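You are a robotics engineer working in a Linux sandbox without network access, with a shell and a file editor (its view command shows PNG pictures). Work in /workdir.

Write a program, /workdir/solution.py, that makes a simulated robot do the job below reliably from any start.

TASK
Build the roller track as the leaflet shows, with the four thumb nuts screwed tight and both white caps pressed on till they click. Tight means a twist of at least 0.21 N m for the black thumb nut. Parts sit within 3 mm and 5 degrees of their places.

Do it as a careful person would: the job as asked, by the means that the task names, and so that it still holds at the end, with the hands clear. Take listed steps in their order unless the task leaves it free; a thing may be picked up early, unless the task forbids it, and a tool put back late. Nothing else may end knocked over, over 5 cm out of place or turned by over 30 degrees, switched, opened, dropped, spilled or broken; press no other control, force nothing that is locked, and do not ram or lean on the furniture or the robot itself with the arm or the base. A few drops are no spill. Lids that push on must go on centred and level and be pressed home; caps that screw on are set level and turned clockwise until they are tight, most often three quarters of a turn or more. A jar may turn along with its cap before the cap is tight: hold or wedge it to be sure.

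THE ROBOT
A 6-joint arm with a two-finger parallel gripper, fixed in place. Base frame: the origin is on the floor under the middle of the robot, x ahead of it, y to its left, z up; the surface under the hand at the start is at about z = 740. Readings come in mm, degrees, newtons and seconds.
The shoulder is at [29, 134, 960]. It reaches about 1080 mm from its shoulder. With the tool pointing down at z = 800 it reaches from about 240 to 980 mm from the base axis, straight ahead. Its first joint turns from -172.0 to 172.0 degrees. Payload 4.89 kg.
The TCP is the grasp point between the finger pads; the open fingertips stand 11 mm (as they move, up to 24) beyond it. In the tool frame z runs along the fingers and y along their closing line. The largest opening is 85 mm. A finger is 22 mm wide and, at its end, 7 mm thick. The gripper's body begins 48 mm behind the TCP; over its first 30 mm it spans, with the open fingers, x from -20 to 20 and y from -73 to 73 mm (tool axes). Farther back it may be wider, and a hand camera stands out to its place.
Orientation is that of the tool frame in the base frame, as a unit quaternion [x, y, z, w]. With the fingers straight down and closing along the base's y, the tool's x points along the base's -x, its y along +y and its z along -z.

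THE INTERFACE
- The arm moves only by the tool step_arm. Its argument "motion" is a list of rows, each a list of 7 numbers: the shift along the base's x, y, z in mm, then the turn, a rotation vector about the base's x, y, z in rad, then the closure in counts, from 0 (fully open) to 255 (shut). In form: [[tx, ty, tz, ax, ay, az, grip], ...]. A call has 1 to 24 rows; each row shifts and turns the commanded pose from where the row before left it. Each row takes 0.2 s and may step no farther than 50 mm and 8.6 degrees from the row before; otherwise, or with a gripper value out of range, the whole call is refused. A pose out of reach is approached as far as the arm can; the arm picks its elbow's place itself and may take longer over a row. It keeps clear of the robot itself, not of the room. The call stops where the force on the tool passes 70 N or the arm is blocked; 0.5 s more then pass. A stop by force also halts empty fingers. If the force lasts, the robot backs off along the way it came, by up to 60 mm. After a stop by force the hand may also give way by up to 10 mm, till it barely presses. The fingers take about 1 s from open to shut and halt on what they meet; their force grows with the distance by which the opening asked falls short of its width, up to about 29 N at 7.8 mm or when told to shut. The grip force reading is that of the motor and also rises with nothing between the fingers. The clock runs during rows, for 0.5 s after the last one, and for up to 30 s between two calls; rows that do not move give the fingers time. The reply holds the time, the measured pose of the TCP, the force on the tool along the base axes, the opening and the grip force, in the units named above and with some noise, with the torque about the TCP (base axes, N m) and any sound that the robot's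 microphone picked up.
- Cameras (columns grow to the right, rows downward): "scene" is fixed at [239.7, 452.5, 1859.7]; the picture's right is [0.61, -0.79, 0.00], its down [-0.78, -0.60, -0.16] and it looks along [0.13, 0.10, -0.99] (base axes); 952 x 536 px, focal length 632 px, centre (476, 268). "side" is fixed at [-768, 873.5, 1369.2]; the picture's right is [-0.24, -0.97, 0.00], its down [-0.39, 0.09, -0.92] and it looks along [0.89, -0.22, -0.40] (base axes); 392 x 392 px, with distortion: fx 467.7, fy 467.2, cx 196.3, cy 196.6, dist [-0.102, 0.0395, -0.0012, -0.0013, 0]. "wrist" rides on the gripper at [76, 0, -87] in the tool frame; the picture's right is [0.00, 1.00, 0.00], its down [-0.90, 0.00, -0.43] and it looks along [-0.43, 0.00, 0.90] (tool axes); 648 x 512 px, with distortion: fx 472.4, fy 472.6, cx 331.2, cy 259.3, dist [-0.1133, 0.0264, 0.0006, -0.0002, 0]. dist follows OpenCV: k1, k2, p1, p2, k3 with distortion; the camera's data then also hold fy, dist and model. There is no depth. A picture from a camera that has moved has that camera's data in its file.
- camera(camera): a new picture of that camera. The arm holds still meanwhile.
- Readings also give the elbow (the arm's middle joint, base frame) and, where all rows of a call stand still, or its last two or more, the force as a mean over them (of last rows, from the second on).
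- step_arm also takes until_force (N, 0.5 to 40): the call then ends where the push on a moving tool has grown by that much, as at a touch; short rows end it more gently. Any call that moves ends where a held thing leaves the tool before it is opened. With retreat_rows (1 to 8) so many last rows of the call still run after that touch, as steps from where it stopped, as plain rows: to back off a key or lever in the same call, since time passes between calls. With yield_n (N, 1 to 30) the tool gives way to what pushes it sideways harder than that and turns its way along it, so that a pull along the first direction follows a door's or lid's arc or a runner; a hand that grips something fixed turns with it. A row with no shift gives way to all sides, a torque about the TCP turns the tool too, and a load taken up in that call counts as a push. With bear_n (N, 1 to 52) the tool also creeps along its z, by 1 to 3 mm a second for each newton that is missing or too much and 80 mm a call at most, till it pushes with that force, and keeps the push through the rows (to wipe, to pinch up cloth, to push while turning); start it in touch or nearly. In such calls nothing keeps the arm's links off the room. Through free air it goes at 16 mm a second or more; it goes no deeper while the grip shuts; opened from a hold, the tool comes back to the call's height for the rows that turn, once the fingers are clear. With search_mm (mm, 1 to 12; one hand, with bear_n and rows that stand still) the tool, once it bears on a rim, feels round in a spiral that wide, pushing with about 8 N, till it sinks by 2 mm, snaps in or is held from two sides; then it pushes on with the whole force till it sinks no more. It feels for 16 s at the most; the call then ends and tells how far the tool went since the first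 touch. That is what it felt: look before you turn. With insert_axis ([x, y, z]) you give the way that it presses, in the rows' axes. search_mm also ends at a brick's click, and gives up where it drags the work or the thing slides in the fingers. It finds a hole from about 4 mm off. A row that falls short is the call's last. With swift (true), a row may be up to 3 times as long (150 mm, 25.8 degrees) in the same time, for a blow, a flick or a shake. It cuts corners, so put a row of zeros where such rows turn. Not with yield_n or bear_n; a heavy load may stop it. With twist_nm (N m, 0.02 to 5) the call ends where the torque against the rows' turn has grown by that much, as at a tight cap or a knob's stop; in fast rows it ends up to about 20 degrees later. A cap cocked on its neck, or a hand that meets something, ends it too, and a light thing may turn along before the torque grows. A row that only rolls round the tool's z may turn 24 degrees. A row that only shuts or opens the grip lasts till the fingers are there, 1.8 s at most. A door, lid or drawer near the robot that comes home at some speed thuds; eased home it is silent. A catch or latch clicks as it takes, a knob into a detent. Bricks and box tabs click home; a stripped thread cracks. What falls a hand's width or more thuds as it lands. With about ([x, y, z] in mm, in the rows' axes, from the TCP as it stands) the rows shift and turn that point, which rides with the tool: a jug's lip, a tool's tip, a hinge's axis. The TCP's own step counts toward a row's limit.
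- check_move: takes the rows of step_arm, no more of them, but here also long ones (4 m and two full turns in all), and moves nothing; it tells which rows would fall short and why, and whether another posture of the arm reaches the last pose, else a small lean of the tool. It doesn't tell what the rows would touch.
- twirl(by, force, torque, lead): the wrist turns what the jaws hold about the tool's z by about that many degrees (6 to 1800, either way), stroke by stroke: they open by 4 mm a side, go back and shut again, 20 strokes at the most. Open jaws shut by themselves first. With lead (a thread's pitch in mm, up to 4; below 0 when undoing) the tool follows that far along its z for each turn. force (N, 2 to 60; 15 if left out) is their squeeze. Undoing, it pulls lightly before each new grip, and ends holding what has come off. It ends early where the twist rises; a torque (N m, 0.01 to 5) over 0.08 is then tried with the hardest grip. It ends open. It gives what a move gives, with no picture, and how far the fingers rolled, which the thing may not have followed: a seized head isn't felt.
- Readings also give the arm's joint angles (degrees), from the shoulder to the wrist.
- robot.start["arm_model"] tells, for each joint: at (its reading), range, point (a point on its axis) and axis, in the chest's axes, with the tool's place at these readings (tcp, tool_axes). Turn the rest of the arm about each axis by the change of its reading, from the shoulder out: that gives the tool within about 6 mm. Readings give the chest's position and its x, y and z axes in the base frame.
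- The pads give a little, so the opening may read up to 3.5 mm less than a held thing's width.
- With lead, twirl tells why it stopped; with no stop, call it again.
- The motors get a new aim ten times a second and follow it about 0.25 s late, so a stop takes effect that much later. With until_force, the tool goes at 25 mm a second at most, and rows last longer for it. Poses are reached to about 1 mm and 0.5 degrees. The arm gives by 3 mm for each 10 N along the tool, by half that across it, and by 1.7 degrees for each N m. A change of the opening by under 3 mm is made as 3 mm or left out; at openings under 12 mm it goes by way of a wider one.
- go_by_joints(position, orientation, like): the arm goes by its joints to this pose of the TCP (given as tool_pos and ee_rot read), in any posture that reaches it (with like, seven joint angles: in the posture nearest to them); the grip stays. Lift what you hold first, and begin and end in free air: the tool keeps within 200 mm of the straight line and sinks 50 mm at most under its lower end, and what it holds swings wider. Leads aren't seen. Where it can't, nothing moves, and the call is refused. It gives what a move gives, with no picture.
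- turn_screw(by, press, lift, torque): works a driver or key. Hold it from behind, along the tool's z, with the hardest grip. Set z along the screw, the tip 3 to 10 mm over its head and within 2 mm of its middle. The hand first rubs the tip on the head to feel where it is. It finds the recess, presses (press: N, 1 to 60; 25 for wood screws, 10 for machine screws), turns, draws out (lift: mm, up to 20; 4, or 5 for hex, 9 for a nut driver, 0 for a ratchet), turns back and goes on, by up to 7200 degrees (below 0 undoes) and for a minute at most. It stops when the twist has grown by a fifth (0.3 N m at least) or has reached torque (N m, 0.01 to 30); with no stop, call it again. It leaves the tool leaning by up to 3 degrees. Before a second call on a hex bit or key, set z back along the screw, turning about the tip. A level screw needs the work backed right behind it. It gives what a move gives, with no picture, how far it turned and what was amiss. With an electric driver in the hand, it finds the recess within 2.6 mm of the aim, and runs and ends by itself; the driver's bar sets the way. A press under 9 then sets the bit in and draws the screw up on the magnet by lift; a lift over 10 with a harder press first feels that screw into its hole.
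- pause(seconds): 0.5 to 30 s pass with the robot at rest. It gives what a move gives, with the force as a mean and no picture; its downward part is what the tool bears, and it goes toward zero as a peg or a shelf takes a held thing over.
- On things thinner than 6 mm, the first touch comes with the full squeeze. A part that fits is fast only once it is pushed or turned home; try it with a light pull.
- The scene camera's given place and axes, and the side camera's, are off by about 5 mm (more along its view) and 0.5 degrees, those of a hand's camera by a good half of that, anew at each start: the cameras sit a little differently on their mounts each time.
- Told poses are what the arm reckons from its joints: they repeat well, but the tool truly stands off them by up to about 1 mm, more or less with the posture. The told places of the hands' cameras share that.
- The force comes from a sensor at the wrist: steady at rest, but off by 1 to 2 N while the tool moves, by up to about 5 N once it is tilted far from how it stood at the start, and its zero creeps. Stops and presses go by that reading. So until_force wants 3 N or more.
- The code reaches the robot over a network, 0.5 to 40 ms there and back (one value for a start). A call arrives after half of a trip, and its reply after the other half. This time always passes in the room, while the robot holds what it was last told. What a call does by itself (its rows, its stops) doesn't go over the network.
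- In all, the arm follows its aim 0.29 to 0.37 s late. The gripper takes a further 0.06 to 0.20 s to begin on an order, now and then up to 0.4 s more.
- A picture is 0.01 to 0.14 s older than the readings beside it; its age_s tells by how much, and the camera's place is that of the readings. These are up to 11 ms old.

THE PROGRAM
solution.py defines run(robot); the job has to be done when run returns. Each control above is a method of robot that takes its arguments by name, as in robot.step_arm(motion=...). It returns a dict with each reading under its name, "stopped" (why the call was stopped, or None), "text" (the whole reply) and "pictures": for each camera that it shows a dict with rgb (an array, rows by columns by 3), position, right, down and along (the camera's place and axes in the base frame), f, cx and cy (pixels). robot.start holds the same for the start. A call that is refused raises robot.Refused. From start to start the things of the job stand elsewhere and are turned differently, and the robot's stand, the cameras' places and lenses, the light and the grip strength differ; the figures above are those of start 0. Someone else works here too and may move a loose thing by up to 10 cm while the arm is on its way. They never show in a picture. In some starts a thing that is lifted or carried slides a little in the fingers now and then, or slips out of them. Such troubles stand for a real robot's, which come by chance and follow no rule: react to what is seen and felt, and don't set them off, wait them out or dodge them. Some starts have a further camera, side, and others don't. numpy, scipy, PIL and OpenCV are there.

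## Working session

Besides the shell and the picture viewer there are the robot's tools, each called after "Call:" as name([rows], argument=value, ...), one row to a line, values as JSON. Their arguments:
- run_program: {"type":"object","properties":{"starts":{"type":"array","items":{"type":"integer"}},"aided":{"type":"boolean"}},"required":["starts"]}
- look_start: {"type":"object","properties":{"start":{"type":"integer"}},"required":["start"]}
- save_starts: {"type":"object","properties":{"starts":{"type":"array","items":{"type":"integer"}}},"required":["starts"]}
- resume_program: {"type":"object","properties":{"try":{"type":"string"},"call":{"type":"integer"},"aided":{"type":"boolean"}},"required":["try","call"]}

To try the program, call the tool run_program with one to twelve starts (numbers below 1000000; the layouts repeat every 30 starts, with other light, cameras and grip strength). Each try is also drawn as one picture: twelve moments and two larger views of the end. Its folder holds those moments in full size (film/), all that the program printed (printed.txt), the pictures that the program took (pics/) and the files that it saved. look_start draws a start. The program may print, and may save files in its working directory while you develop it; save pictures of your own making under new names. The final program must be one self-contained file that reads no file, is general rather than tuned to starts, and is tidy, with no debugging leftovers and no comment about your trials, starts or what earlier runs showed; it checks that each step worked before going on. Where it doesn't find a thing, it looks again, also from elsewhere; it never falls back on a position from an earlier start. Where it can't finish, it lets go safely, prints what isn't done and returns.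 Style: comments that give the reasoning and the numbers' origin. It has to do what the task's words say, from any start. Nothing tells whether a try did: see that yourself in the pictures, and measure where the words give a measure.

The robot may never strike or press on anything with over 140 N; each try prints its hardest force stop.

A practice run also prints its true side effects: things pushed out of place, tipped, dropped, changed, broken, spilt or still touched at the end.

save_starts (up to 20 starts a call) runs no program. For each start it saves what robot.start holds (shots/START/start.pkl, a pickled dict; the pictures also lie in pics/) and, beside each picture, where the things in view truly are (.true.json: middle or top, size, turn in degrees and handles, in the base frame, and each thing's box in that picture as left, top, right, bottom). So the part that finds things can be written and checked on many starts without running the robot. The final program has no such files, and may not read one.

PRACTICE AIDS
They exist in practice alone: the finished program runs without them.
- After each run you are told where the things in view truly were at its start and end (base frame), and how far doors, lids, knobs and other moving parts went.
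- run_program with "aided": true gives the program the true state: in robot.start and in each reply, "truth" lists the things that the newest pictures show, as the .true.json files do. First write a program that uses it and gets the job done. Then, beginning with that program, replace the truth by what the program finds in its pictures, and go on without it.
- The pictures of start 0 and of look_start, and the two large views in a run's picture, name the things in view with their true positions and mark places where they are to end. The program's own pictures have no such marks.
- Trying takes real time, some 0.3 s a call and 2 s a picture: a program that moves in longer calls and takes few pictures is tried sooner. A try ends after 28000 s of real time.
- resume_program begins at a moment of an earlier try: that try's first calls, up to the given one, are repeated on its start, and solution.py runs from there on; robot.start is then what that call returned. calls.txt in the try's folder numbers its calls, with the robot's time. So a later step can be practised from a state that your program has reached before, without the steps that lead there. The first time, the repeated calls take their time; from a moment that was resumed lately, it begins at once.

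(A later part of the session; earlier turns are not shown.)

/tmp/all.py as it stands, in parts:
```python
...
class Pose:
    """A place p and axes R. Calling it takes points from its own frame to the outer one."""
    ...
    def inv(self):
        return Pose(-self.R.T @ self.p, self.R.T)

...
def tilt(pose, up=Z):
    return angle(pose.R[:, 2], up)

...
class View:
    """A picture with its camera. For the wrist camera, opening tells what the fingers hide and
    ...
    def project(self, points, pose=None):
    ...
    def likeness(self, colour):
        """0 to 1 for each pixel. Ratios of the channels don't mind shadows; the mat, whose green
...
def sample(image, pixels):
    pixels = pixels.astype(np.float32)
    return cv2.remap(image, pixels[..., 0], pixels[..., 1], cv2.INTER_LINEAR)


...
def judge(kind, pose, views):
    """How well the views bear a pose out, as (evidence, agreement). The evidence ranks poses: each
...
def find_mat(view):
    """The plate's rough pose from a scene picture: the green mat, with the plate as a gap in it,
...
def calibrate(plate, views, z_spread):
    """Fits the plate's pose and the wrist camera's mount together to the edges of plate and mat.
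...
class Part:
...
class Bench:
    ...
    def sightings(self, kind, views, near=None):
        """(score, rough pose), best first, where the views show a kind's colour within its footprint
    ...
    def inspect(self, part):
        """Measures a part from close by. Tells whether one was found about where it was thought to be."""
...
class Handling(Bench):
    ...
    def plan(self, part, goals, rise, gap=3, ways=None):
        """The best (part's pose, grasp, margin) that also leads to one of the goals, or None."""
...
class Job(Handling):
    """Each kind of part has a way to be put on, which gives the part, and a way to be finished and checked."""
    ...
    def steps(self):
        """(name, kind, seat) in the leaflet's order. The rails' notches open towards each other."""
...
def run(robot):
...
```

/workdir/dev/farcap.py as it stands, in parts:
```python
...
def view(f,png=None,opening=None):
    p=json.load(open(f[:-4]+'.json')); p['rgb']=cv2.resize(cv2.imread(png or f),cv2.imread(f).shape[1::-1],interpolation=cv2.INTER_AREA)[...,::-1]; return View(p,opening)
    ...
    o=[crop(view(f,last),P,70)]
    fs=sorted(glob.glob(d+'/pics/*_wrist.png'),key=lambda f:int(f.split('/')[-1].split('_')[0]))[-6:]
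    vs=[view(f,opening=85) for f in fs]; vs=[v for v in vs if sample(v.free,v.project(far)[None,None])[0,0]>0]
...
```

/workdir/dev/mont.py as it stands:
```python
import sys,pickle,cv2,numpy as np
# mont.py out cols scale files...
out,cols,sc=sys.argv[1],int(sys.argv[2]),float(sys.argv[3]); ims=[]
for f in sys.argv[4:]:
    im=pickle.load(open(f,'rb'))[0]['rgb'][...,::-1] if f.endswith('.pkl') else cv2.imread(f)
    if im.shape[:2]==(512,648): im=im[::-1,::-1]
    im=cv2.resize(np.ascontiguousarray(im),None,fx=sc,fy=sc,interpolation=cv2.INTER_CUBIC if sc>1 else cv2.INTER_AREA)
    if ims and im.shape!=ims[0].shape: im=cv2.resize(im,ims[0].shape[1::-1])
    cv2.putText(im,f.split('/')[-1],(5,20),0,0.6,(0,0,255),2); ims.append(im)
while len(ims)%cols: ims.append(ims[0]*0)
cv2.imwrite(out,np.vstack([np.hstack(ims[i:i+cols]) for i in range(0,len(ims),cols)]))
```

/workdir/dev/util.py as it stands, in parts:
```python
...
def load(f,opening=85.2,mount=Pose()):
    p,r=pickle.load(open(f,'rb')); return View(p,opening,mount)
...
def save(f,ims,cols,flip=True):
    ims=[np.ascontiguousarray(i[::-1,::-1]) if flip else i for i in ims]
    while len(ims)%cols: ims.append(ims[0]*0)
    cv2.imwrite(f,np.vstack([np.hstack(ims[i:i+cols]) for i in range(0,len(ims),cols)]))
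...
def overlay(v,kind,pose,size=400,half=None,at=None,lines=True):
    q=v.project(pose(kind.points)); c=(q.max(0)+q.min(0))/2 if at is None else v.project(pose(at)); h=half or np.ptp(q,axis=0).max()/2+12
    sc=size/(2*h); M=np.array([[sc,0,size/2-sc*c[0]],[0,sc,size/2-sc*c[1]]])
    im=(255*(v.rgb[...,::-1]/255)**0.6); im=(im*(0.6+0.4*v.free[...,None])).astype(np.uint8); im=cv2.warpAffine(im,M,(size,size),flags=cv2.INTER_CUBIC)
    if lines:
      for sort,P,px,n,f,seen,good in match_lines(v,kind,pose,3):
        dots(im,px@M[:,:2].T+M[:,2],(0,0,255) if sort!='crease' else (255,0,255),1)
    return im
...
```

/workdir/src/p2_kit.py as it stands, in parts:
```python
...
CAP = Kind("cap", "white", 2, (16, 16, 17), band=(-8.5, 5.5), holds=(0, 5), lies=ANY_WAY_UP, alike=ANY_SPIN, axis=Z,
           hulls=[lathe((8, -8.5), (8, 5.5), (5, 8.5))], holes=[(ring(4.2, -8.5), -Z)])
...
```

View /tmp/ends.png

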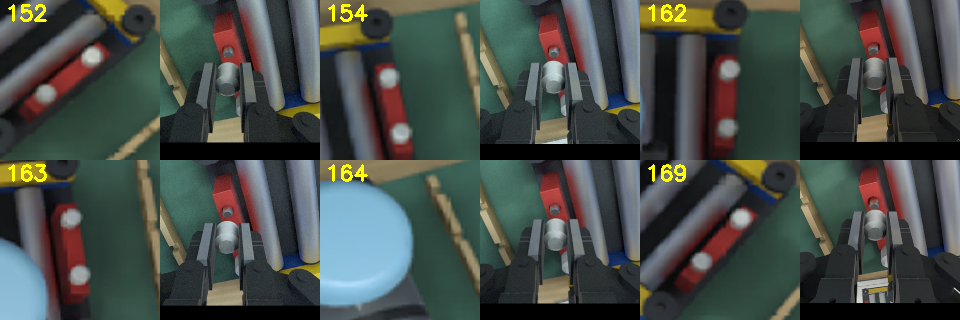

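View /tmp/m.png

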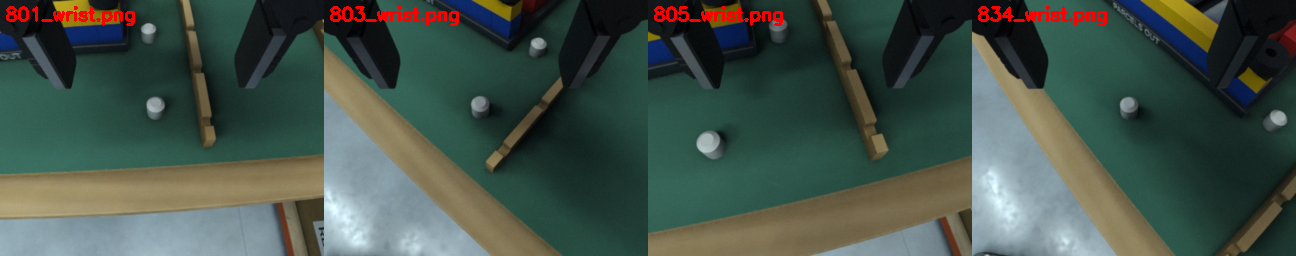

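Call:
run_program(starts=[173,174,175,176,178,179,180,181,183,186,189,196])

```text
start 173: the program ran to its end; ended at 1961 s after 871 calls; force stops 0; side effects: none; picture: runs/037_start173/film.png
truly, at the start (base frame, mm): notched rail middle [306.0, 688.0, 764.0], turned -135.0 degrees; guide bar middle [221.0, 742.0, 760.0], turned -132.0 degrees; notched rail middle [267.0, 727.0, 764.0], turned 45.0 degrees; guide bar middle [250.0, 882.0, 760.0], turned -132.0 degrees; track roller middle [581.0, 220.0, 766.0], turned 45.0 degrees; track roller middle [619.0, 259.0, 766.0], turned 45.0 degrees; track roller middle [658.0, 298.0, 766.0], turned 45.0 degrees; track roller middle [697.0, 337.0, 766.0], turned 45.0 degrees; track roller middle [736.0, 375.0, 766.0], turned 45.0 degrees; track roller middle [775.0, 414.0, 766.0], turned 45.0 degrees; end stop middle [250.0, 527.0, 775.0], turned 146.0 degrees; black thumb nut middle [421.0, 448.0, 760.0], turned -140.0 degrees; black thumb nut middle [313.0, 472.0, 760.0], turned 15.0 degrees; black thumb nut middle [369.0, 505.0, 760.0], turned -45.0 degrees; black thumb nut middle [349.0, 407.0, 760.0], turned -33.0 degrees; pin cap middle [509.0, 318.0, 760.0], turned 46.0 degrees
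truly, at the end (base frame, mm): notched rail middle [561.0, 632.0, 778.0], turned -45.0 degrees; guide bar middle [561.0, 630.0, 798.0], turned 135.0 degrees; notched rail middle [441.0, 512.0, 778.0], turned 135.0 degrees; guide bar middle [440.0, 512.0, 798.0], turned 135.0 degrees; track roller middle [422.0, 652.0, 782.0], turned 135.0 degrees; track roller middle [454.0, 620.0, 782.0], turned 135.0 degrees; track roller middle [485.0, 588.0, 782.0], turned 135.0 degrees; track roller middle [517.0, 556.0, 782.0], turned 135.0 degrees; track roller middle [549.0, 524.0, 782.0], turned 135.0 degrees; track roller middle [581.0, 492.0, 782.0], turned 135.0 degrees; end stop middle [600.0, 473.0, 789.0], turned 135.0 degrees; black thumb nut middle [660.0, 532.0, 814.0], turned -39.0 degrees; black thumb nut middle [539.0, 412.0, 814.0], turned 126.0 degrees; black thumb nut middle [462.0, 730.0, 814.0], turned 93.0 degrees; black thumb nut middle [342.0, 610.0, 814.0], turned 108.0 degrees; pin cap middle [619.0, 492.0, 821.0], turned 54.0 degrees
far rail: the part has slipped out of the fingers
near rail: the rail is no longer where it was
near guide bar: the part has slipped out of the fingers
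The roller track is built.

start 174: the program ran to its end; ended at 1844 s after 807 calls; force stops 0; side effects: none; picture: runs/037_start174/film.png
truly, at the start (base frame, mm): notched rail middle [412.0, 723.0, 764.0], turned -135.0 degrees; guide bar middle [400.0, 852.0, 760.0], turned 43.0 degrees; notched rail middle [373.0, 762.0, 764.0], turned 45.0 degrees; guide bar middle [305.0, 942.0, 757.0], turned -118.0 degrees; track roller middle [687.0, 255.0, 766.0], turned 45.0 degrees; track roller middle [726.0, 294.0, 766.0], turned 45.0 degrees; track roller middle [764.0, 333.0, 766.0], turned 45.0 degrees; track roller middle [803.0, 372.0, 766.0], turned 45.0 degrees; track roller middle [842.0, 411.0, 766.0], turned 45.0 degrees; track roller middle [881.0, 450.0, 766.0], turned 45.0 degrees; end stop middle [582.0, 426.0, 775.0], turned 45.0 degrees; black thumb nut middle [508.0, 508.0, 760.0], turned -43.0 degrees; black thumb nut middle [374.0, 568.0, 760.0], turned -159.0 degrees; black thumb nut middle [457.0, 425.0, 753.0], turned 127.0 degrees; black thumb nut middle [515.0, 438.0, 760.0], turned -45.0 degrees; pin cap middle [607.0, 339.0, 760.0], turned -154.0 degrees
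truly, at the end (base frame, mm): notched rail middle [668.0, 667.0, 778.0], turned -45.0 degrees; guide bar middle [668.0, 666.0, 798.0], turned -45.0 degrees; notched rail middle [548.0, 546.0, 778.0], turned 135.0 degrees; guide bar middle [548.0, 547.0, 798.0], turned 135.0 degrees; track roller middle [529.0, 686.0, 782.0], turned 135.0 degrees; track roller middle [561.0, 654.0, 782.0], turned 135.0 degrees; track roller middle [593.0, 623.0, 782.0], turned 135.0 degrees; track roller middle [624.0, 591.0, 782.0], turned 135.0 degrees; track roller middle [656.0, 559.0, 782.0], turned 135.0 degrees; track roller middle [688.0, 527.0, 782.0], turned 135.0 degrees; end stop middle [706.0, 506.0, 789.0], turned 135.0 degrees; black thumb nut middle [766.0, 567.0, 814.0], turned 84.0 degrees; black thumb nut middle [646.0, 447.0, 814.0], turned -49.0 degrees; black thumb nut middle [569.0, 766.0, 814.0], turned 176.0 degrees; black thumb nut middle [448.0, 646.0, 814.0], turned 97.0 degrees; pin cap middle [686.0, 488.0, 821.0], turned -142.0 degrees
The roller track is built.

start 175: the program ran to its end; ended at 2112 s after 934 calls; force stops 0; side effects: none; picture: runs/037_start175/film.png
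truly, at the start (base frame, mm): notched rail middle [377.0, 759.0, 764.0], turned -135.0 degrees; guide bar middle [303.0, 840.0, 760.0], turned 45.0 degrees; notched rail middle [338.0, 798.0, 764.0], turned 45.0 degrees; guide bar middle [271.0, 968.0, 757.0], turned 35.0 degrees; track roller middle [651.0, 291.0, 766.0], turned 45.0 degrees; track roller middle [690.0, 330.0, 766.0], turned 45.0 degrees; track roller middle [729.0, 368.0, 766.0], turned 45.0 degrees; track roller middle [768.0, 407.0, 766.0], turned 45.0 degrees; track roller middle [807.0, 446.0, 766.0], turned 45.0 degrees; track roller middle [846.0, 485.0, 766.0], turned 45.0 degrees; end stop middle [547.0, 462.0, 775.0], turned 45.0 degrees; black thumb nut middle [420.0, 460.0, 750.0], turned 94.0 degrees; black thumb nut middle [375.0, 557.0, 760.0], turned -69.0 degrees; black thumb nut middle [461.0, 420.0, 751.0], turned 9.0 degrees; black thumb nut middle [286.0, 597.0, 754.0], turned 161.0 degrees; pin cap middle [629.0, 445.0, 760.0], turned 75.0 degrees
truly, at the end (base frame, mm): notched rail middle [632.0, 702.0, 778.0], turned -45.0 degrees; guide bar middle [632.0, 701.0, 798.0], turned -45.0 degrees; notched rail middle [511.0, 581.0, 778.0], turned 135.0 degrees; guide bar middle [512.0, 582.0, 798.0], turned -45.0 degrees; track roller middle [492.0, 722.0, 782.0], turned 135.0 degrees; track roller middle [524.0, 690.0, 782.0], turned 135.0 degrees; track roller middle [556.0, 658.0, 782.0], turned 135.0 degrees; track roller middle [588.0, 626.0, 782.0], turned 135.0 degrees; track roller middle [619.0, 594.0, 782.0], turned 135.0 degrees; track roller middle [652.0, 562.0, 782.0], turned 135.0 degrees; end stop middle [670.0, 543.0, 789.0], turned 135.0 degrees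; black thumb nut middle [731.0, 603.0, 814.0], turned -168.0 degrees; black thumb nut middle [412.0, 681.0, 814.0], turned 66.0 degrees; black thumb nut middle [610.0, 483.0, 814.0], turned -164.0 degrees; black thumb nut middle [533.0, 801.0, 814.0], turned -126.0 degrees; pin cap middle [651.0, 523.0, 821.0], turned 150.0 degrees
thumb nut 2: the fingers did not get round the thumb nut
The roller track is built.

start 176: the program ran to its end; ended at 1748 s after 793 calls; force stops 0; side effects: none; picture: runs/037_start176/film.png
truly, at the start (base frame, mm): notched rail middle [200.0, 723.0, 764.0], turned -135.0 degrees; guide bar middle [126.0, 805.0, 760.0], turned 45.0 degrees; notched rail middle [161.0, 762.0, 764.0], turned 45.0 degrees; guide bar middle [70.0, 893.0, 760.0], turned -150.0 degrees; track roller middle [474.0, 255.0, 766.0], turned 45.0 degrees; track roller middle [513.0, 294.0, 766.0], turned 45.0 degrees; track roller middle [552.0, 333.0, 766.0], turned 45.0 degrees; track roller middle [591.0, 372.0, 766.0], turned 45.0 degrees; track roller middle [630.0, 411.0, 766.0], turned 45.0 degrees; track roller middle [669.0, 450.0, 766.0], turned 45.0 degrees; end stop middle [398.0, 408.0, 775.0], turned 70.0 degrees; black thumb nut middle [206.0, 478.0, 760.0], turned 25.0 degrees; black thumb nut middle [255.0, 414.0, 753.0], turned -135.0 degrees; black thumb nut middle [157.0, 549.0, 760.0], turned 61.0 degrees; black thumb nut middle [170.0, 632.0, 760.0], turned 40.0 degrees; pin cap middle [253.0, 519.0, 760.0], turned -49.0 degrees
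truly, at the end (base frame, mm): notched rail middle [455.0, 665.0, 778.0], turned -45.0 degrees; guide bar middle [455.0, 665.0, 798.0], turned 135.0 degrees; notched rail middle [334.0, 546.0, 778.0], turned 135.0 degrees; guide bar middle [334.0, 545.0, 798.0], turned -46.0 degrees; track roller middle [316.0, 685.0, 782.0], turned 135.0 degrees; track roller middle [347.0, 653.0, 782.0], turned 135.0 degrees; track roller middle [379.0, 621.0, 782.0], turned 135.0 degrees; track roller middle [410.0, 589.0, 782.0], turned 135.0 degrees; track roller middle [442.0, 557.0, 782.0], turned 135.0 degrees; track roller middle [474.0, 525.0, 782.0], turned 135.0 degrees; end stop middle [493.0, 505.0, 789.0], turned 135.0 degrees; black thumb nut middle [236.0, 645.0, 814.0], turned 148.0 degrees; black thumb nut middle [357.0, 765.0, 814.0], turned 1.0 degrees; black thumb nut middle [432.0, 446.0, 814.0], turned 168.0 degrees; black thumb nut middle [553.0, 566.0, 814.0], turned 148.0 degrees; pin cap middle [473.0, 486.0, 821.0], turned -64.0 degrees
The roller track is built.

start 178: the program ran to its end; ended at 1752 s after 742 calls; force stops 0; side effects: none; picture: runs/037_start178/film.png
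truly, at the start (base frame, mm): notched rail middle [306.0, 688.0, 764.0], turned -135.0 degrees; guide bar middle [232.0, 769.0, 760.0], turned 45.0 degrees; notched rail middle [267.0, 727.0, 764.0], turned 45.0 degrees; guide bar middle [96.0, 824.0, 757.0], turned 81.0 degrees; track roller middle [581.0, 220.0, 766.0], turned 45.0 degrees; track roller middle [619.0, 259.0, 766.0], turned 45.0 degrees; track roller middle [658.0, 298.0, 766.0], turned 45.0 degrees; track roller middle [697.0, 337.0, 766.0], turned 45.0 degrees; track roller middle [736.0, 375.0, 766.0], turned 45.0 degrees; track roller middle [775.0, 414.0, 766.0], turned 45.0 degrees; end stop middle [445.0, 392.0, 775.0], turned 31.0 degrees; black thumb nut middle [352.0, 511.0, 760.0], turned -136.0 degrees; black thumb nut middle [284.0, 491.0, 760.0], turned -29.0 degrees; black thumb nut middle [239.0, 547.0, 760.0], turned 138.0 degrees; black thumb nut middle [508.0, 339.0, 760.0], turned -178.0 degrees; pin cap middle [608.0, 420.0, 760.0], turned -32.0 degrees
truly, at the end (base frame, mm): notched rail middle [561.0, 631.0, 778.0], turned -45.0 degrees; guide bar middle [561.0, 632.0, 798.0], turned -45.0 degrees; notched rail middle [441.0, 511.0, 778.0], turned 135.0 degrees; guide bar middle [441.0, 511.0, 798.0], turned -45.0 degrees; track roller middle [421.0, 650.0, 782.0], turned 135.0 degrees; track roller middle [453.0, 619.0, 782.0], turned 135.0 degrees; track roller middle [484.0, 587.0, 782.0], turned 135.0 degrees; track roller middle [517.0, 556.0, 782.0], turned 135.0 degrees; track roller middle [549.0, 524.0, 782.0], turned 135.0 degrees; track roller middle [580.0, 491.0, 782.0], turned 135.0 degrees; end stop middle [600.0, 473.0, 789.0], turned -45.0 degrees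; black thumb nut middle [462.0, 730.0, 814.0], turned -2.0 degrees; black thumb nut middle [342.0, 610.0, 814.0], turned 111.0 degrees; black thumb nut middle [660.0, 532.0, 814.0], turned -120.0 degrees; black thumb nut middle [539.0, 412.0, 814.0], turned -30.0 degrees; pin cap middle [580.0, 452.0, 821.0], turned 28.0 degrees
The roller track is built.

start 179: the program ran to its end; ended at 1678 s after 727 calls; force stops 0; side effects: none; picture: runs/037_start179/film.png
truly, at the start (base frame, mm): notched rail middle [306.0, 688.0, 764.0], turned -135.0 degrees; guide bar middle [232.0, 769.0, 760.0], turned 45.0 degrees; notched rail middle [267.0, 727.0, 764.0], turned 45.0 degrees; guide bar middle [204.0, 899.0, 758.0], turned 65.0 degrees; track roller middle [581.0, 220.0, 766.0], turned 45.0 degrees; track roller middle [619.0, 259.0, 766.0], turned 45.0 degrees; track roller middle [658.0, 298.0, 766.0], turned 45.0 degrees; track roller middle [697.0, 337.0, 766.0], turned 45.0 degrees; track roller middle [736.0, 375.0, 766.0], turned 45.0 degrees; track roller middle [775.0, 414.0, 766.0], turned 45.0 degrees; end stop middle [425.0, 433.0, 775.0], turned -144.0 degrees; black thumb nut middle [324.0, 556.0, 760.0], turned 11.0 degrees; black thumb nut middle [332.0, 474.0, 760.0], turned 165.0 degrees; black thumb nut middle [369.0, 505.0, 760.0], turned -45.0 degrees; black thumb nut middle [391.0, 370.0, 760.0], turned 105.0 degrees; pin cap middle [551.0, 361.0, 760.0], turned -173.0 degrees
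truly, at the end (base frame, mm): notched rail middle [562.0, 631.0, 778.0], turned -45.0 degrees; guide bar middle [561.0, 632.0, 798.0], turned -45.0 degrees; notched rail middle [442.0, 511.0, 778.0], turned 135.0 degrees; guide bar middle [441.0, 512.0, 798.0], turned -45.0 degrees; track roller middle [423.0, 651.0, 782.0], turned 135.0 degrees; track roller middle [454.0, 619.0, 782.0], turned 135.0 degrees; track roller middle [486.0, 587.0, 782.0], turned 135.0 degrees; track roller middle [517.0, 555.0, 782.0], turned 135.0 degrees; track roller middle [550.0, 524.0, 782.0], turned 135.0 degrees; track roller middle [581.0, 492.0, 782.0], turned 135.0 degrees; end stop middle [600.0, 473.0, 789.0], turned 135.0 degrees; black thumb nut middle [462.0, 730.0, 814.0], turned 143.0 degrees; black thumb nut middle [540.0, 412.0, 814.0], turned -76.0 degrees; black thumb nut middle [660.0, 532.0, 814.0], turned 70.0 degrees; black thumb nut middle [342.0, 610.0, 814.0], turned -98.0 degrees; pin cap middle [580.0, 452.0, 821.0], turned 145.0 degrees
The roller track is built.

start 180: the program ran to its end; ended at 1815 s after 787 calls; force stops 0; side effects: none; picture: runs/037_start180/film.png
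truly, at the start (base frame, mm): notched rail middle [306.0, 688.0, 764.0], turned -135.0 degrees; guide bar middle [191.0, 731.0, 760.0], turned -136.0 degrees; notched rail middle [267.0, 727.0, 764.0], turned 45.0 degrees; guide bar middle [207.0, 868.0, 760.0], turned -147.0 degrees; track roller middle [581.0, 220.0, 766.0], turned 45.0 degrees; track roller middle [619.0, 259.0, 766.0], turned 45.0 degrees; track roller middle [658.0, 298.0, 766.0], turned 45.0 degrees; track roller middle [697.0, 337.0, 766.0], turned 45.0 degrees; track roller middle [736.0, 375.0, 766.0], turned 45.0 degrees; track roller middle [775.0, 414.0, 766.0], turned 45.0 degrees; end stop middle [438.0, 448.0, 775.0], turned -147.0 degrees; black thumb nut middle [290.0, 441.0, 755.0], turned -51.0 degrees; black thumb nut middle [330.0, 515.0, 760.0], turned -28.0 degrees; black thumb nut middle [244.0, 521.0, 760.0], turned -172.0 degrees; black thumb nut middle [374.0, 436.0, 760.0], turned -45.0 degrees; pin cap middle [491.0, 286.0, 760.0], turned 89.0 degrees
truly, at the end (base frame, mm): notched rail middle [561.0, 632.0, 778.0], turned -45.0 degrees; guide bar middle [561.0, 632.0, 798.0], turned 135.0 degrees; notched rail middle [441.0, 512.0, 778.0], turned 135.0 degrees; guide bar middle [441.0, 512.0, 798.0], turned 135.0 degrees; track roller middle [423.0, 652.0, 782.0], turned 135.0 degrees; track roller middle [454.0, 620.0, 782.0], turned 135.0 degrees; track roller middle [485.0, 588.0, 782.0], turned 135.0 degrees; track roller middle [518.0, 557.0, 782.0], turned 135.0 degrees; track roller middle [549.0, 525.0, 782.0], turned 135.0 degrees; track roller middle [581.0, 493.0, 782.0], turned 135.0 degrees; end stop middle [599.0, 473.0, 789.0], turned 135.0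 degrees; black thumb nut middle [462.0, 730.0, 814.0], turned 124.0 degrees; black thumb nut middle [660.0, 532.0, 814.0], turned 88.0 degrees; black thumb nut middle [540.0, 412.0, 814.0], turned -71.0 degrees; black thumb nut middle [342.0, 610.0, 814.0], turned 94.0 degrees; pin cap middle [580.0, 453.0, 821.0], turned 119.0 degrees
The roller track is built.

start 181: the program ran to its end; ended at 1952 s after 870 calls; force stops 0; side effects: none; picture: runs/037_start181/film.png
truly, at the start (base frame, mm): notched rail middle [448.0, 759.0, 764.0], turned -135.0 degrees; guide bar middle [373.0, 840.0, 760.0], turned 45.0 degrees; notched rail middle [443.0, 836.0, 764.0], turned -139.0 degrees; guide bar middle [254.0, 906.0, 756.0], turned -117.0 degrees; track roller middle [722.0, 291.0, 766.0], turned 45.0 degrees; track roller middle [761.0, 330.0, 766.0], turned 45.0 degrees; track roller middle [800.0, 368.0, 766.0], turned 45.0 degrees; track roller middle [839.0, 407.0, 766.0], turned 45.0 degrees; track roller middle [878.0, 446.0, 766.0], turned 45.0 degrees; track roller middle [916.0, 485.0, 766.0], turned 45.0 degrees; end stop middle [617.0, 462.0, 775.0], turned 45.0 degrees; black thumb nut middle [354.0, 599.0, 753.0], turned -76.0 degrees; black thumb nut middle [463.0, 623.0, 760.0], turned 96.0 degrees; black thumb nut middle [459.0, 528.0, 760.0], turned 13.0 degrees; black thumb nut middle [531.0, 487.0, 760.0], turned 120.0 degrees; pin cap middle [619.0, 389.0, 760.0], turned 32.0 degrees
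truly, at the end (base frame, mm): notched rail middle [702.0, 703.0, 778.0], turned -45.0 degrees; guide bar middle [702.0, 703.0, 798.0], turned -45.0 degrees; notched rail middle [582.0, 582.0, 778.0], turned 135.0 degrees; guide bar middle [582.0, 582.0, 798.0], turned 135.0 degrees; track roller middle [564.0, 723.0, 782.0], turned 135.0 degrees; track roller middle [595.0, 691.0, 782.0], turned 135.0 degrees; track roller middle [627.0, 659.0, 782.0], turned 135.0 degrees; track roller middle [659.0, 627.0, 782.0], turned 135.0 degrees; track roller middle [691.0, 595.0, 782.0], turned 135.0 degrees; track roller middle [723.0, 564.0, 782.0], turned 135.0 degrees; end stop middle [742.0, 543.0, 789.0], turned 135.0 degrees; black thumb nut middle [603.0, 801.0, 814.0], turned -52.0 degrees; black thumb nut middle [801.0, 603.0, 814.0], turned 114.0 degrees; black thumb nut middle [483.0, 681.0, 814.0], turned 141.0 degrees; black thumb nut middle [681.0, 483.0, 814.0], turned -115.0 degrees; pin cap middle [761.0, 563.0, 821.0], turned 37.0 degrees
The roller track is built.

start 183: the program ran to its end; ended at 5915 s after 3184 calls; force stops 0; side effects: none; picture: runs/037_start183/film.png
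truly, at the start (base frame, mm): notched rail middle [377.0, 688.0, 764.0], turned -135.0 degrees; guide bar middle [235.0, 895.0, 749.0], turned -143.0 degrees; notched rail middle [338.0, 727.0, 764.0], turned 45.0 degrees; guide bar middle [244.0, 774.0, 760.0], turned 41.0 degrees; track roller middle [651.0, 220.0, 766.0], turned 45.0 degrees; track roller middle [690.0, 259.0, 766.0], turned 45.0 degrees; track roller middle [729.0, 298.0, 766.0], turned 45.0 degrees; track roller middle [768.0, 337.0, 766.0], turned 45.0 degrees; track roller middle [807.0, 375.0, 766.0], turned 45.0 degrees; track roller middle [846.0, 414.0, 766.0], turned 45.0 degrees; end stop middle [585.0, 325.0, 775.0], turned 119.0 degrees; black thumb nut middle [361.0, 467.0, 760.0], turned -169.0 degrees; black thumb nut middle [326.0, 549.0, 760.0], turned -24.0 degrees; black thumb nut middle [499.0, 307.0, 755.0], turned 135.0 degrees; black thumb nut middle [426.0, 452.0, 760.0], turned 32.0 degrees; pin cap middle [435.0, 397.0, 760.0], turned 93.0 degrees
truly, at the end (base frame, mm): notched rail middle [632.0, 632.0, 778.0], turned -45.0 degrees; guide bar middle [511.0, 512.0, 798.0], turned 135.0 degrees; notched rail middle [512.0, 511.0, 778.0], turned 135.0 degrees; guide bar middle [631.0, 632.0, 798.0], turned -45.0 degrees; track roller middle [493.0, 652.0, 782.0], turned 135.0 degrees; track roller middle [525.0, 620.0, 782.0], turned 135.0 degrees; track roller middle [556.0, 587.0, 782.0], turned 135.0 degrees; track roller middle [588.0, 556.0, 782.0], turned 135.0 degrees; track roller middle [620.0, 524.0, 782.0], turned 135.0 degrees; track roller middle [652.0, 493.0, 782.0], turned 135.0 degrees; end stop middle [671.0, 473.0, 789.0], turned 135.0 degrees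; black thumb nut middle [412.0, 610.0, 814.0], turned -41.0 degrees; black thumb nut middle [730.0, 533.0, 814.0], turned 87.0 degrees; black thumb nut middle [532.0, 731.0, 814.0], turned -108.0 degrees; black thumb nut middle [610.0, 412.0, 814.0], turned 136.0 degrees; pin cap middle [690.0, 492.0, 821.0], turned 94.0 degrees
end stop: the part has slipped out of the fingers
near cap: there is no cap that can be taken
near cap: there is no cap that can be taken
near cap: there is no cap that can be taken
near cap: there is no cap that can be taken
near cap: there is no cap that can be taken
near cap: there is no cap that can be taken
near cap: there is no cap that can be taken
near cap: there is no cap that can be taken
near cap: there is no cap that can be taken
near cap: there is no cap that can be taken
near cap: there is no cap that can be taken
near cap: there is no cap that can be taken
Stopped, as the near cap could not be fitted. Not done: near cap.

start 186: the program ran to its end; ended at 2119 s after 984 calls; force stops 0; side effects: none; picture: runs/037_start186/film.png
truly, at the start (base frame, mm): notched rail middle [412.0, 794.0, 764.0], turned -135.0 degrees; guide bar middle [332.0, 861.0, 760.0], turned -140.0 degrees; notched rail middle [373.0, 833.0, 764.0], turned 45.0 degrees; guide bar middle [278.0, 983.0, 748.0], turned 45.0 degrees; track roller middle [687.0, 326.0, 766.0], turned 45.0 degrees; track roller middle [726.0, 365.0, 766.0], turned 45.0 degrees; track roller middle [764.0, 404.0, 766.0], turned 45.0 degrees; track roller middle [803.0, 443.0, 766.0], turned 45.0 degrees; track roller middle [842.0, 482.0, 766.0], turned 45.0 degrees; track roller middle [881.0, 520.0, 766.0], turned 45.0 degrees; end stop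 middle [582.0, 497.0, 775.0], turned 45.0 degrees; black thumb nut middle [433.0, 585.0, 760.0], turned -114.0 degrees; black thumb nut middle [487.0, 483.0, 760.0], turned -151.0 degrees; black thumb nut middle [556.0, 451.0, 760.0], turned -37.0 degrees; black thumb nut middle [349.0, 653.0, 760.0], turned 166.0 degrees; pin cap middle [433.0, 663.0, 760.0], turned 158.0 degrees
truly, at the end (base frame, mm): notched rail middle [667.0, 738.0, 778.0], turned -45.0 degrees; guide bar middle [667.0, 738.0, 798.0], turned 135.0 degrees; notched rail middle [546.0, 617.0, 778.0], turned 135.0 degrees; guide bar middle [547.0, 618.0, 798.0], turned -45.0 degrees; track roller middle [528.0, 758.0, 782.0], turned 135.0 degrees; track roller middle [559.0, 725.0, 782.0], turned 135.0 degrees; track roller middle [591.0, 694.0, 782.0], turned 135.0 degrees; track roller middle [623.0, 662.0, 782.0], turned 135.0 degrees; track roller middle [654.0, 630.0, 782.0], turned 135.0 degrees; track roller middle [686.0, 598.0, 782.0], turned 135.0 degrees; end stop middle [706.0, 579.0, 789.0], turned 135.0 degrees; black thumb nut middle [766.0, 638.0, 814.0], turned -90.0 degrees; black thumb nut middle [448.0, 716.0, 814.0], turned -1.0 degrees; black thumb nut middle [646.0, 518.0, 814.0], turned 90.0 degrees; black thumb nut middle [568.0, 836.0, 814.0], turned -173.0 degrees; pin cap middle [686.0, 558.0, 821.0], turned 138.0 degrees
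far rail: the rail is not down in its place
far rail: the rail did not find the posts
The roller track is built.

start 189: the program ran to its end; ended at 2071 s after 944 calls; force stops 0; side effects: none; picture: runs/037_start189/film.png
truly, at the start (base frame, mm): notched rail middle [483.0, 723.0, 764.0], turned -135.0 degrees; guide bar middle [342.0, 874.0, 760.0], turned -135.0 degrees; notched rail middle [444.0, 762.0, 764.0], turned 45.0 degrees; guide bar middle [442.0, 852.0, 760.0], turned 39.0 degrees; track roller middle [757.0, 255.0, 766.0], turned 45.0 degrees; track roller middle [796.0, 294.0, 766.0], turned 45.0 degrees; track roller middle [835.0, 333.0, 766.0], turned 45.0 degrees; track roller middle [874.0, 372.0, 766.0], turned 45.0 degrees; track roller middle [913.0, 411.0, 766.0], turned 45.0 degrees; track roller middle [952.0, 450.0, 766.0], turned 45.0 degrees; end stop middle [653.0, 426.0, 775.0], turned 45.0 degrees; black thumb nut middle [482.0, 587.0, 760.0], turned 87.0 degrees; black thumb nut middle [494.0, 453.0, 755.0], turned 137.0 degrees; black thumb nut middle [518.0, 434.0, 753.0], turned 138.0 degrees; black thumb nut middle [565.0, 513.0, 760.0], turned -1.0 degrees; pin cap middle [586.0, 436.0, 760.0], turned 50.0 degrees
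truly, at the end (base frame, mm): notched rail middle [738.0, 667.0, 778.0], turned -45.0 degrees; guide bar middle [738.0, 666.0, 798.0], turned 135.0 degrees; notched rail middle [618.0, 546.0, 778.0], turned 135.0 degrees; guide bar middle [618.0, 546.0, 798.0], turned -45.0 degrees; track roller middle [598.0, 685.0, 782.0], turned 135.0 degrees; track roller middle [629.0, 653.0, 782.0], turned 135.0 degrees; track roller middle [661.0, 622.0, 782.0], turned 135.0 degrees; track roller middle [693.0, 589.0, 782.0], turned 135.0 degrees; track roller middle [724.0, 557.0, 782.0], turned 135.0 degrees; track roller middle [756.0, 525.0, 782.0], turned 135.0 degrees; end stop middle [776.0, 507.0, 789.0], turned 135.0 degrees; black thumb nut middle [716.0, 447.0, 814.0], turned -160.0 degrees; black thumb nut middle [837.0, 567.0, 814.0], turned 150.0 degrees; black thumb nut middle [639.0, 765.0, 814.0], turned -179.0 degrees; black thumb nut middle [519.0, 645.0, 814.0], turned 142.0 degrees; pin cap middle [757.0, 487.0, 821.0], turned 48.0 degrees
thumb nut 2: the thumb nut is no longer where it was
The roller track is built.

start 196: the program ran to its end; ended at 1754 s after 765 calls; force stops 0; side effects: none; picture: runs/037_start196/film.png
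truly, at the start (base frame, mm): notched rail middle [271.0, 723.0, 764.0], turned -135.0 degrees; guide bar middle [73.0, 871.0, 749.0], turned -129.0 degrees; notched rail middle [232.0, 762.0, 764.0], turned 45.0 degrees; guide bar middle [145.0, 786.0, 760.0], turned -117.0 degrees; track roller middle [545.0, 255.0, 766.0], turned 45.0 degrees; track roller middle [584.0, 294.0, 766.0], turned 45.0 degrees; track roller middle [623.0, 333.0, 766.0], turned 45.0 degrees; track roller middle [662.0, 372.0, 766.0], turned 45.0 degrees; track roller middle [701.0, 411.0, 766.0], turned 45.0 degrees; track roller middle [740.0, 450.0, 766.0], turned 45.0 degrees; end stop middle [441.0, 426.0, 775.0], turned 45.0 degrees; black thumb nut middle [276.0, 583.0, 760.0], turned -136.0 degrees; black thumb nut middle [255.0, 524.0, 760.0], turned 80.0 degrees; black thumb nut middle [373.0, 486.0, 760.0], turned -124.0 degrees; black thumb nut middle [203.0, 555.0, 760.0], turned 109.0 degrees; pin cap middle [518.0, 402.0, 760.0], turned -126.0 degrees
truly, at the end (base frame, mm): notched rail middle [525.0, 667.0, 778.0], turned -45.0 degrees; guide bar middle [404.0, 547.0, 798.0], turned -45.0 degrees; notched rail middle [404.0, 547.0, 778.0], turned 135.0 degrees; guide bar middle [524.0, 667.0, 798.0], turned -45.0 degrees; track roller middle [385.0, 686.0, 782.0], turned 135.0 degrees; track roller middle [418.0, 655.0, 782.0], turned 135.0 degrees; track roller middle [449.0, 623.0, 782.0], turned 135.0 degrees; track roller middle [480.0, 591.0, 782.0], turned 135.0 degrees; track roller middle [513.0, 560.0, 782.0], turned 135.0 degrees; track roller middle [545.0, 528.0, 782.0], turned 135.0 degrees; end stop middle [564.0, 509.0, 789.0], turned 135.0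 degrees; black thumb nut middle [426.0, 766.0, 814.0], turned -11.0 degrees; black thumb nut middle [306.0, 646.0, 814.0], turned -161.0 degrees; black thumb nut middle [624.0, 568.0, 814.0], turned -5.0 degrees; black thumb nut middle [504.0, 448.0, 814.0], turned -151.0 degrees; pin cap middle [544.0, 488.0, 821.0], turned -180.0 degrees
The roller track is built.
```

View /workdir/runs/037_start183/film.png

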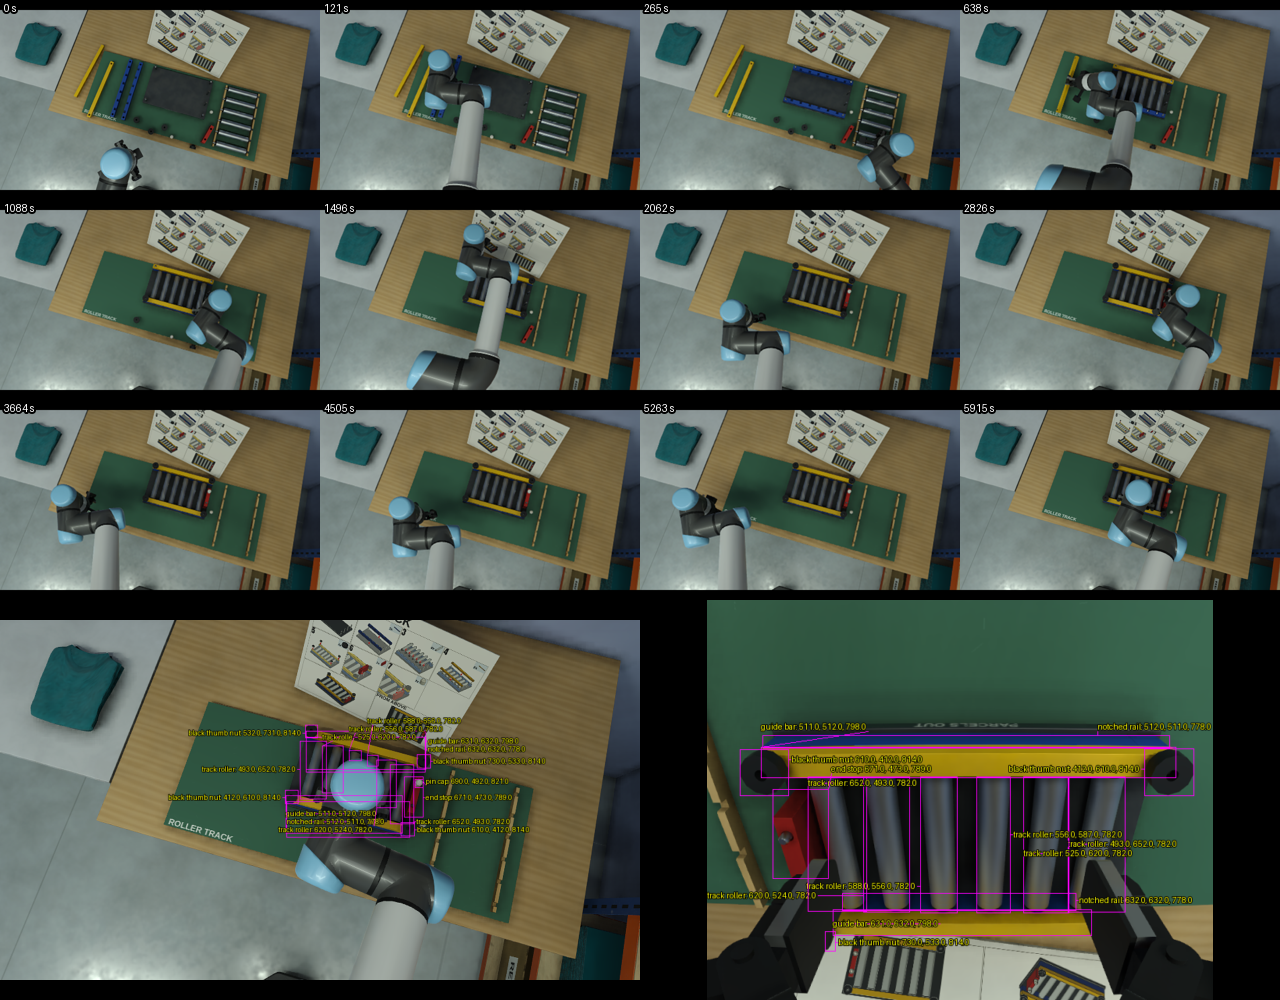

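```bash
cd /workdir; cp solution.py /tmp/final_037.py; ls runs/037_start183/pics/*wrist.png | sed 's/.*\///;s/_wrist.png//' | sort -n | awk '$1>760 && $1<1250' | tr '\n' ' '; python - <<'EOF'
import json
for t in json.load(open('/workdir/shots/3/pics/000_scene.true.json'))['things']:
    if 'cap' in t['name'] or 'stop' in t['name']: print(t)
EOF
```

```text
761 763 766 768 770 772 774 776 778 780 782 784 786 788 796 806 808 810 812 814 816 818 821 829 843 845 847 849 851 853 855 857 859 861 863 865 867 869 871 873 876 878 880 882 884 886 888 890 892 894 896 898 900 902 904 906 908 910 912 914 916 918 920 922 924 926 928 930 932 934 936 939 941 943 945 947 949 951 953 955 957 959 961 963 965 967 969 971 973 975 977 979 981 983 985 987 989 991 993 995 997 1000 1002 1004 1006 1008 1010 1012 1014 1016 1018 1020 1024 1026 1028 1030 1032 1034 1036 1038 1040 1042 1044 1046 1048 1050 1052 1054 1056 1058 1060 1062 1065 1067 1069 1071 1073 1075 1077 1079 1081 1083 1085 1087 1089 1091 1093 1095 1097 1099 1101 1103 1105 1107 1109 1111 1113 1115 1117 1119 1121 1123 1125 1127 1129 1131 1134 1136 1138 1140 1142 1144 1146 1148 1150 1152 1154 1156 1158 1160 1162 1164 1166 1168 1170 1172 1174 1176 1178 1180 1182 1184 1186 1188 1190 1192 1194 1196 1198 1200 1202 1204 1207 1209 1211 1213 1215 1217 1219 1221 1223 1225 1229 1231 1233 1235 1237 1239 1241 1243 1245 1247 1249 {'name': 'end stop', 'centre': [585.0, 325.0, 775.0], 'size': [16.0, 90.0, 46.0], 'yaw': 119.0, 'tilt': 0, 'foot_top_z': [752.0, 798.0], 'box': [475, 162, 515, 186]}
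{'name': 'pin cap', 'centre': [435.0, 397.0, 760.0], 'size': [16.0, 16.0, 17.0], 'yaw': 93.0, 'tilt': 0, 'foot_top_z': [752.0, 769.0], 'box': [514, 239, 521, 247]}
```

```bash
cd /workdir/runs/037_start183/pics; python /workdir/dev/mont.py /tmp/m.png 4 0.5 845_wrist.png 847_wrist.png 849_wrist.png 851_wrist.png 853_wrist.png 855_wrist.png 857_wrist.png 859_wrist.png 861_wrist.png 863_wrist.png 865_wrist.png 867_wrist.png
```

```text
(no output)
```

View /tmp/m.png

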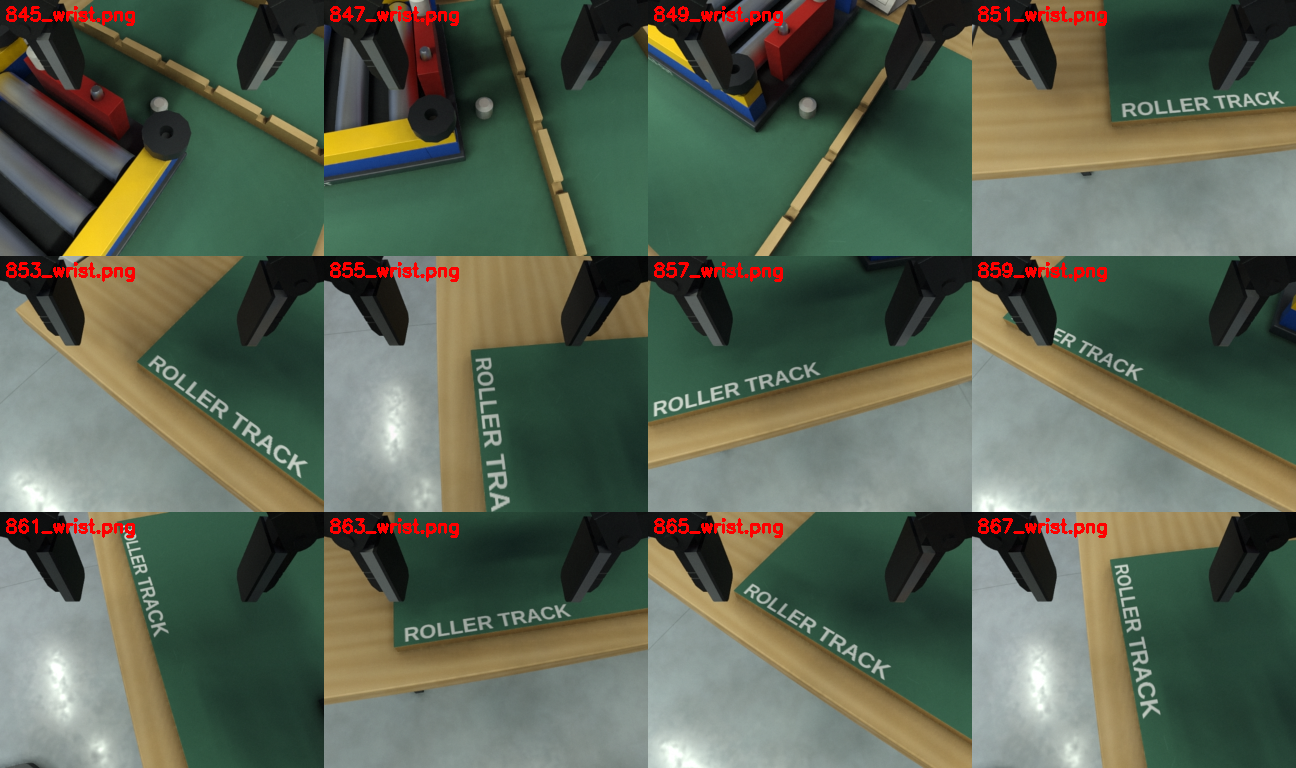

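```bash
cd /workdir; cat > dev/replay.py <<'EOF'
"""Rebuilds a Job from the pictures of a finished try, for offline checks."""
import sys; sys.path.insert(0,'/workdir/dev')
from util import *
class Fake:
    Refused=Exception
    def __init__(s,start): s.start=start
def picture(run,n,cam='wrist'):
    f=f'/workdir/runs/{run}/pics/{n:03d}_{cam}'; p=json.load(open(f+'.json')); p['rgb']=cv2.imread(f+'.png')[...,::-1]; return p
def numbers(run): return sorted(int(f.split('/')[-1].split('_')[0]) for f in glob.glob(f'/workdir/runs/{run}/pics/*_wrist.png'))
def rebuild(run,mounted):
    s=int(run.split('start')[1]); job=Job(Fake(pickle.load(open(f'/workdir/shots/{s%30}/start.pkl','rb'))))
    sc=int(sorted(glob.glob(f'/workdir/runs/{run}/pics/*_scene.png'))[0].split('/')[-1].split('_')[0])
    table=find_mat(View(picture(run,sc,'scene'))); ns=[n for n in numbers(run) if n>sc][:11]
    views=[View(picture(run,n),85.2) for n in ns]
    plate,job.mount,miss=calibrate(table,views,5); job.table=job.plate=plate; job.first=views
    for name,kind,where in job.steps()[:mounted]:
        part=Part(kind,plate@where); part.mounted=True; job.parts.append(part)
    job.view=lambda n,opening=85.2: View(picture(run,n),opening,job.mount)
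    return job
EOF
cat > /tmp/r1.py <<'EOF'
import sys; sys.path.insert(0,'/workdir/dev')
from replay import *
job=rebuild('037_start183',16); L=job.table.inv()
print(job.plate.p,[(round(s,2),L(p.p).round()) for s,p in job.sightings(CAP,job.first)])
views=[job.view(n) for n in (845,847,849)]
found=job.sightings(CAP,views,job.table([175,-85,0])); print([(round(s,2),L(p.p).round()) for s,p in found])
part=Part(CAP,job.table@Pose((178,-85,-5.5))); job.close_views=lambda *a: views
print(job.inspect(part),L(part.pose.p),tilt(part.pose))
for v in views: print(judge(CAP,part.pose,[v]), sample(v.likeness('white'),v.project(part.pose.p+8*Z)[None,None]), sample(v.rgb,v.project(part.pose.p+8*Z)[None,None]),sample(v.rgb,v.project(part.pose.p)[None,None]))
print(judge(CAP,part.pose,views))
save('/tmp/m.png',[overlay(v,CAP,part.pose,300,half=50) for v in views]+[cv2.cvtColor(cv2.resize((255*v.likeness('white')[int(c[1])-50:int(c[1])+50,int(c[0])-50:int(c[0])+50]).astype(np.uint8),(300,300)),cv2.COLOR_GRAY2BGR) for v in views for c in [v.project(part.pose.p)]],3)
job.parts.append(part); place=job.plate@job.steps()[16][2]
for berth in (1.5,0,-1.5,-3):
    job.berth=berth; print(berth,job.plan(part,[(0, place @ Pose(R=spin)) for spin in CAP.alike],30))
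EOF
python /tmp/r1.py
```

```text
[571.94 571.54 766.01] [(np.float64(0.93), array([  26., -220.,   -6.])), (np.float64(0.87), array([184., -52.,  -6.])), (np.float64(0.79), array([-406., -214.,   -6.])), (np.float64(0.72), array([372., -26.,  -6.])), (np.float64(0.72), array([370.,  30.,  -6.])), (np.float64(0.72), array([ 372., -196.,   -6.]))]
[(np.float64(0.65), array([183., -51.,  -6.]))]
False [180.87 -52.44  -4.86] 0.0
(np.float64(7.234250421498533), np.float64(0.3965259659265845)) [[0.86]] [[[135.11 131.5  122.64]]] [[[130.69 130.78 120.48]]]
(np.float64(22.49787237548672), np.float64(0.4491183868637287)) [[0.76]] [[[126.38 123.   113.98]]] [[[145.34 146.46 136.25]]]
(np.float64(23.597214963386694), np.float64(0.5139795809129702)) [[0.81]] [[[134.91 130.48 121.48]]] [[[144.07 140.83 130.91]]]
(np.float64(53.329337760371935), np.float64(0.4579928301469365))
1.5 (<util.Pose object at 0x7f07a974b530>, <util.Pose object at 0x7f07a96de630>, 16)
0 (<util.Pose object at 0x7f07a91b82f0>, <util.Pose object at 0x7f07a91caff0>, 16)
-1.5 (<util.Pose object at 0x7f07a9318950>, <util.Pose object at 0x7f07a933ab70>, 16)
-3 (<util.Pose object at 0x7f07a9334530>, <util.Pose object at 0x7f07a92daff0>, 16)
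```

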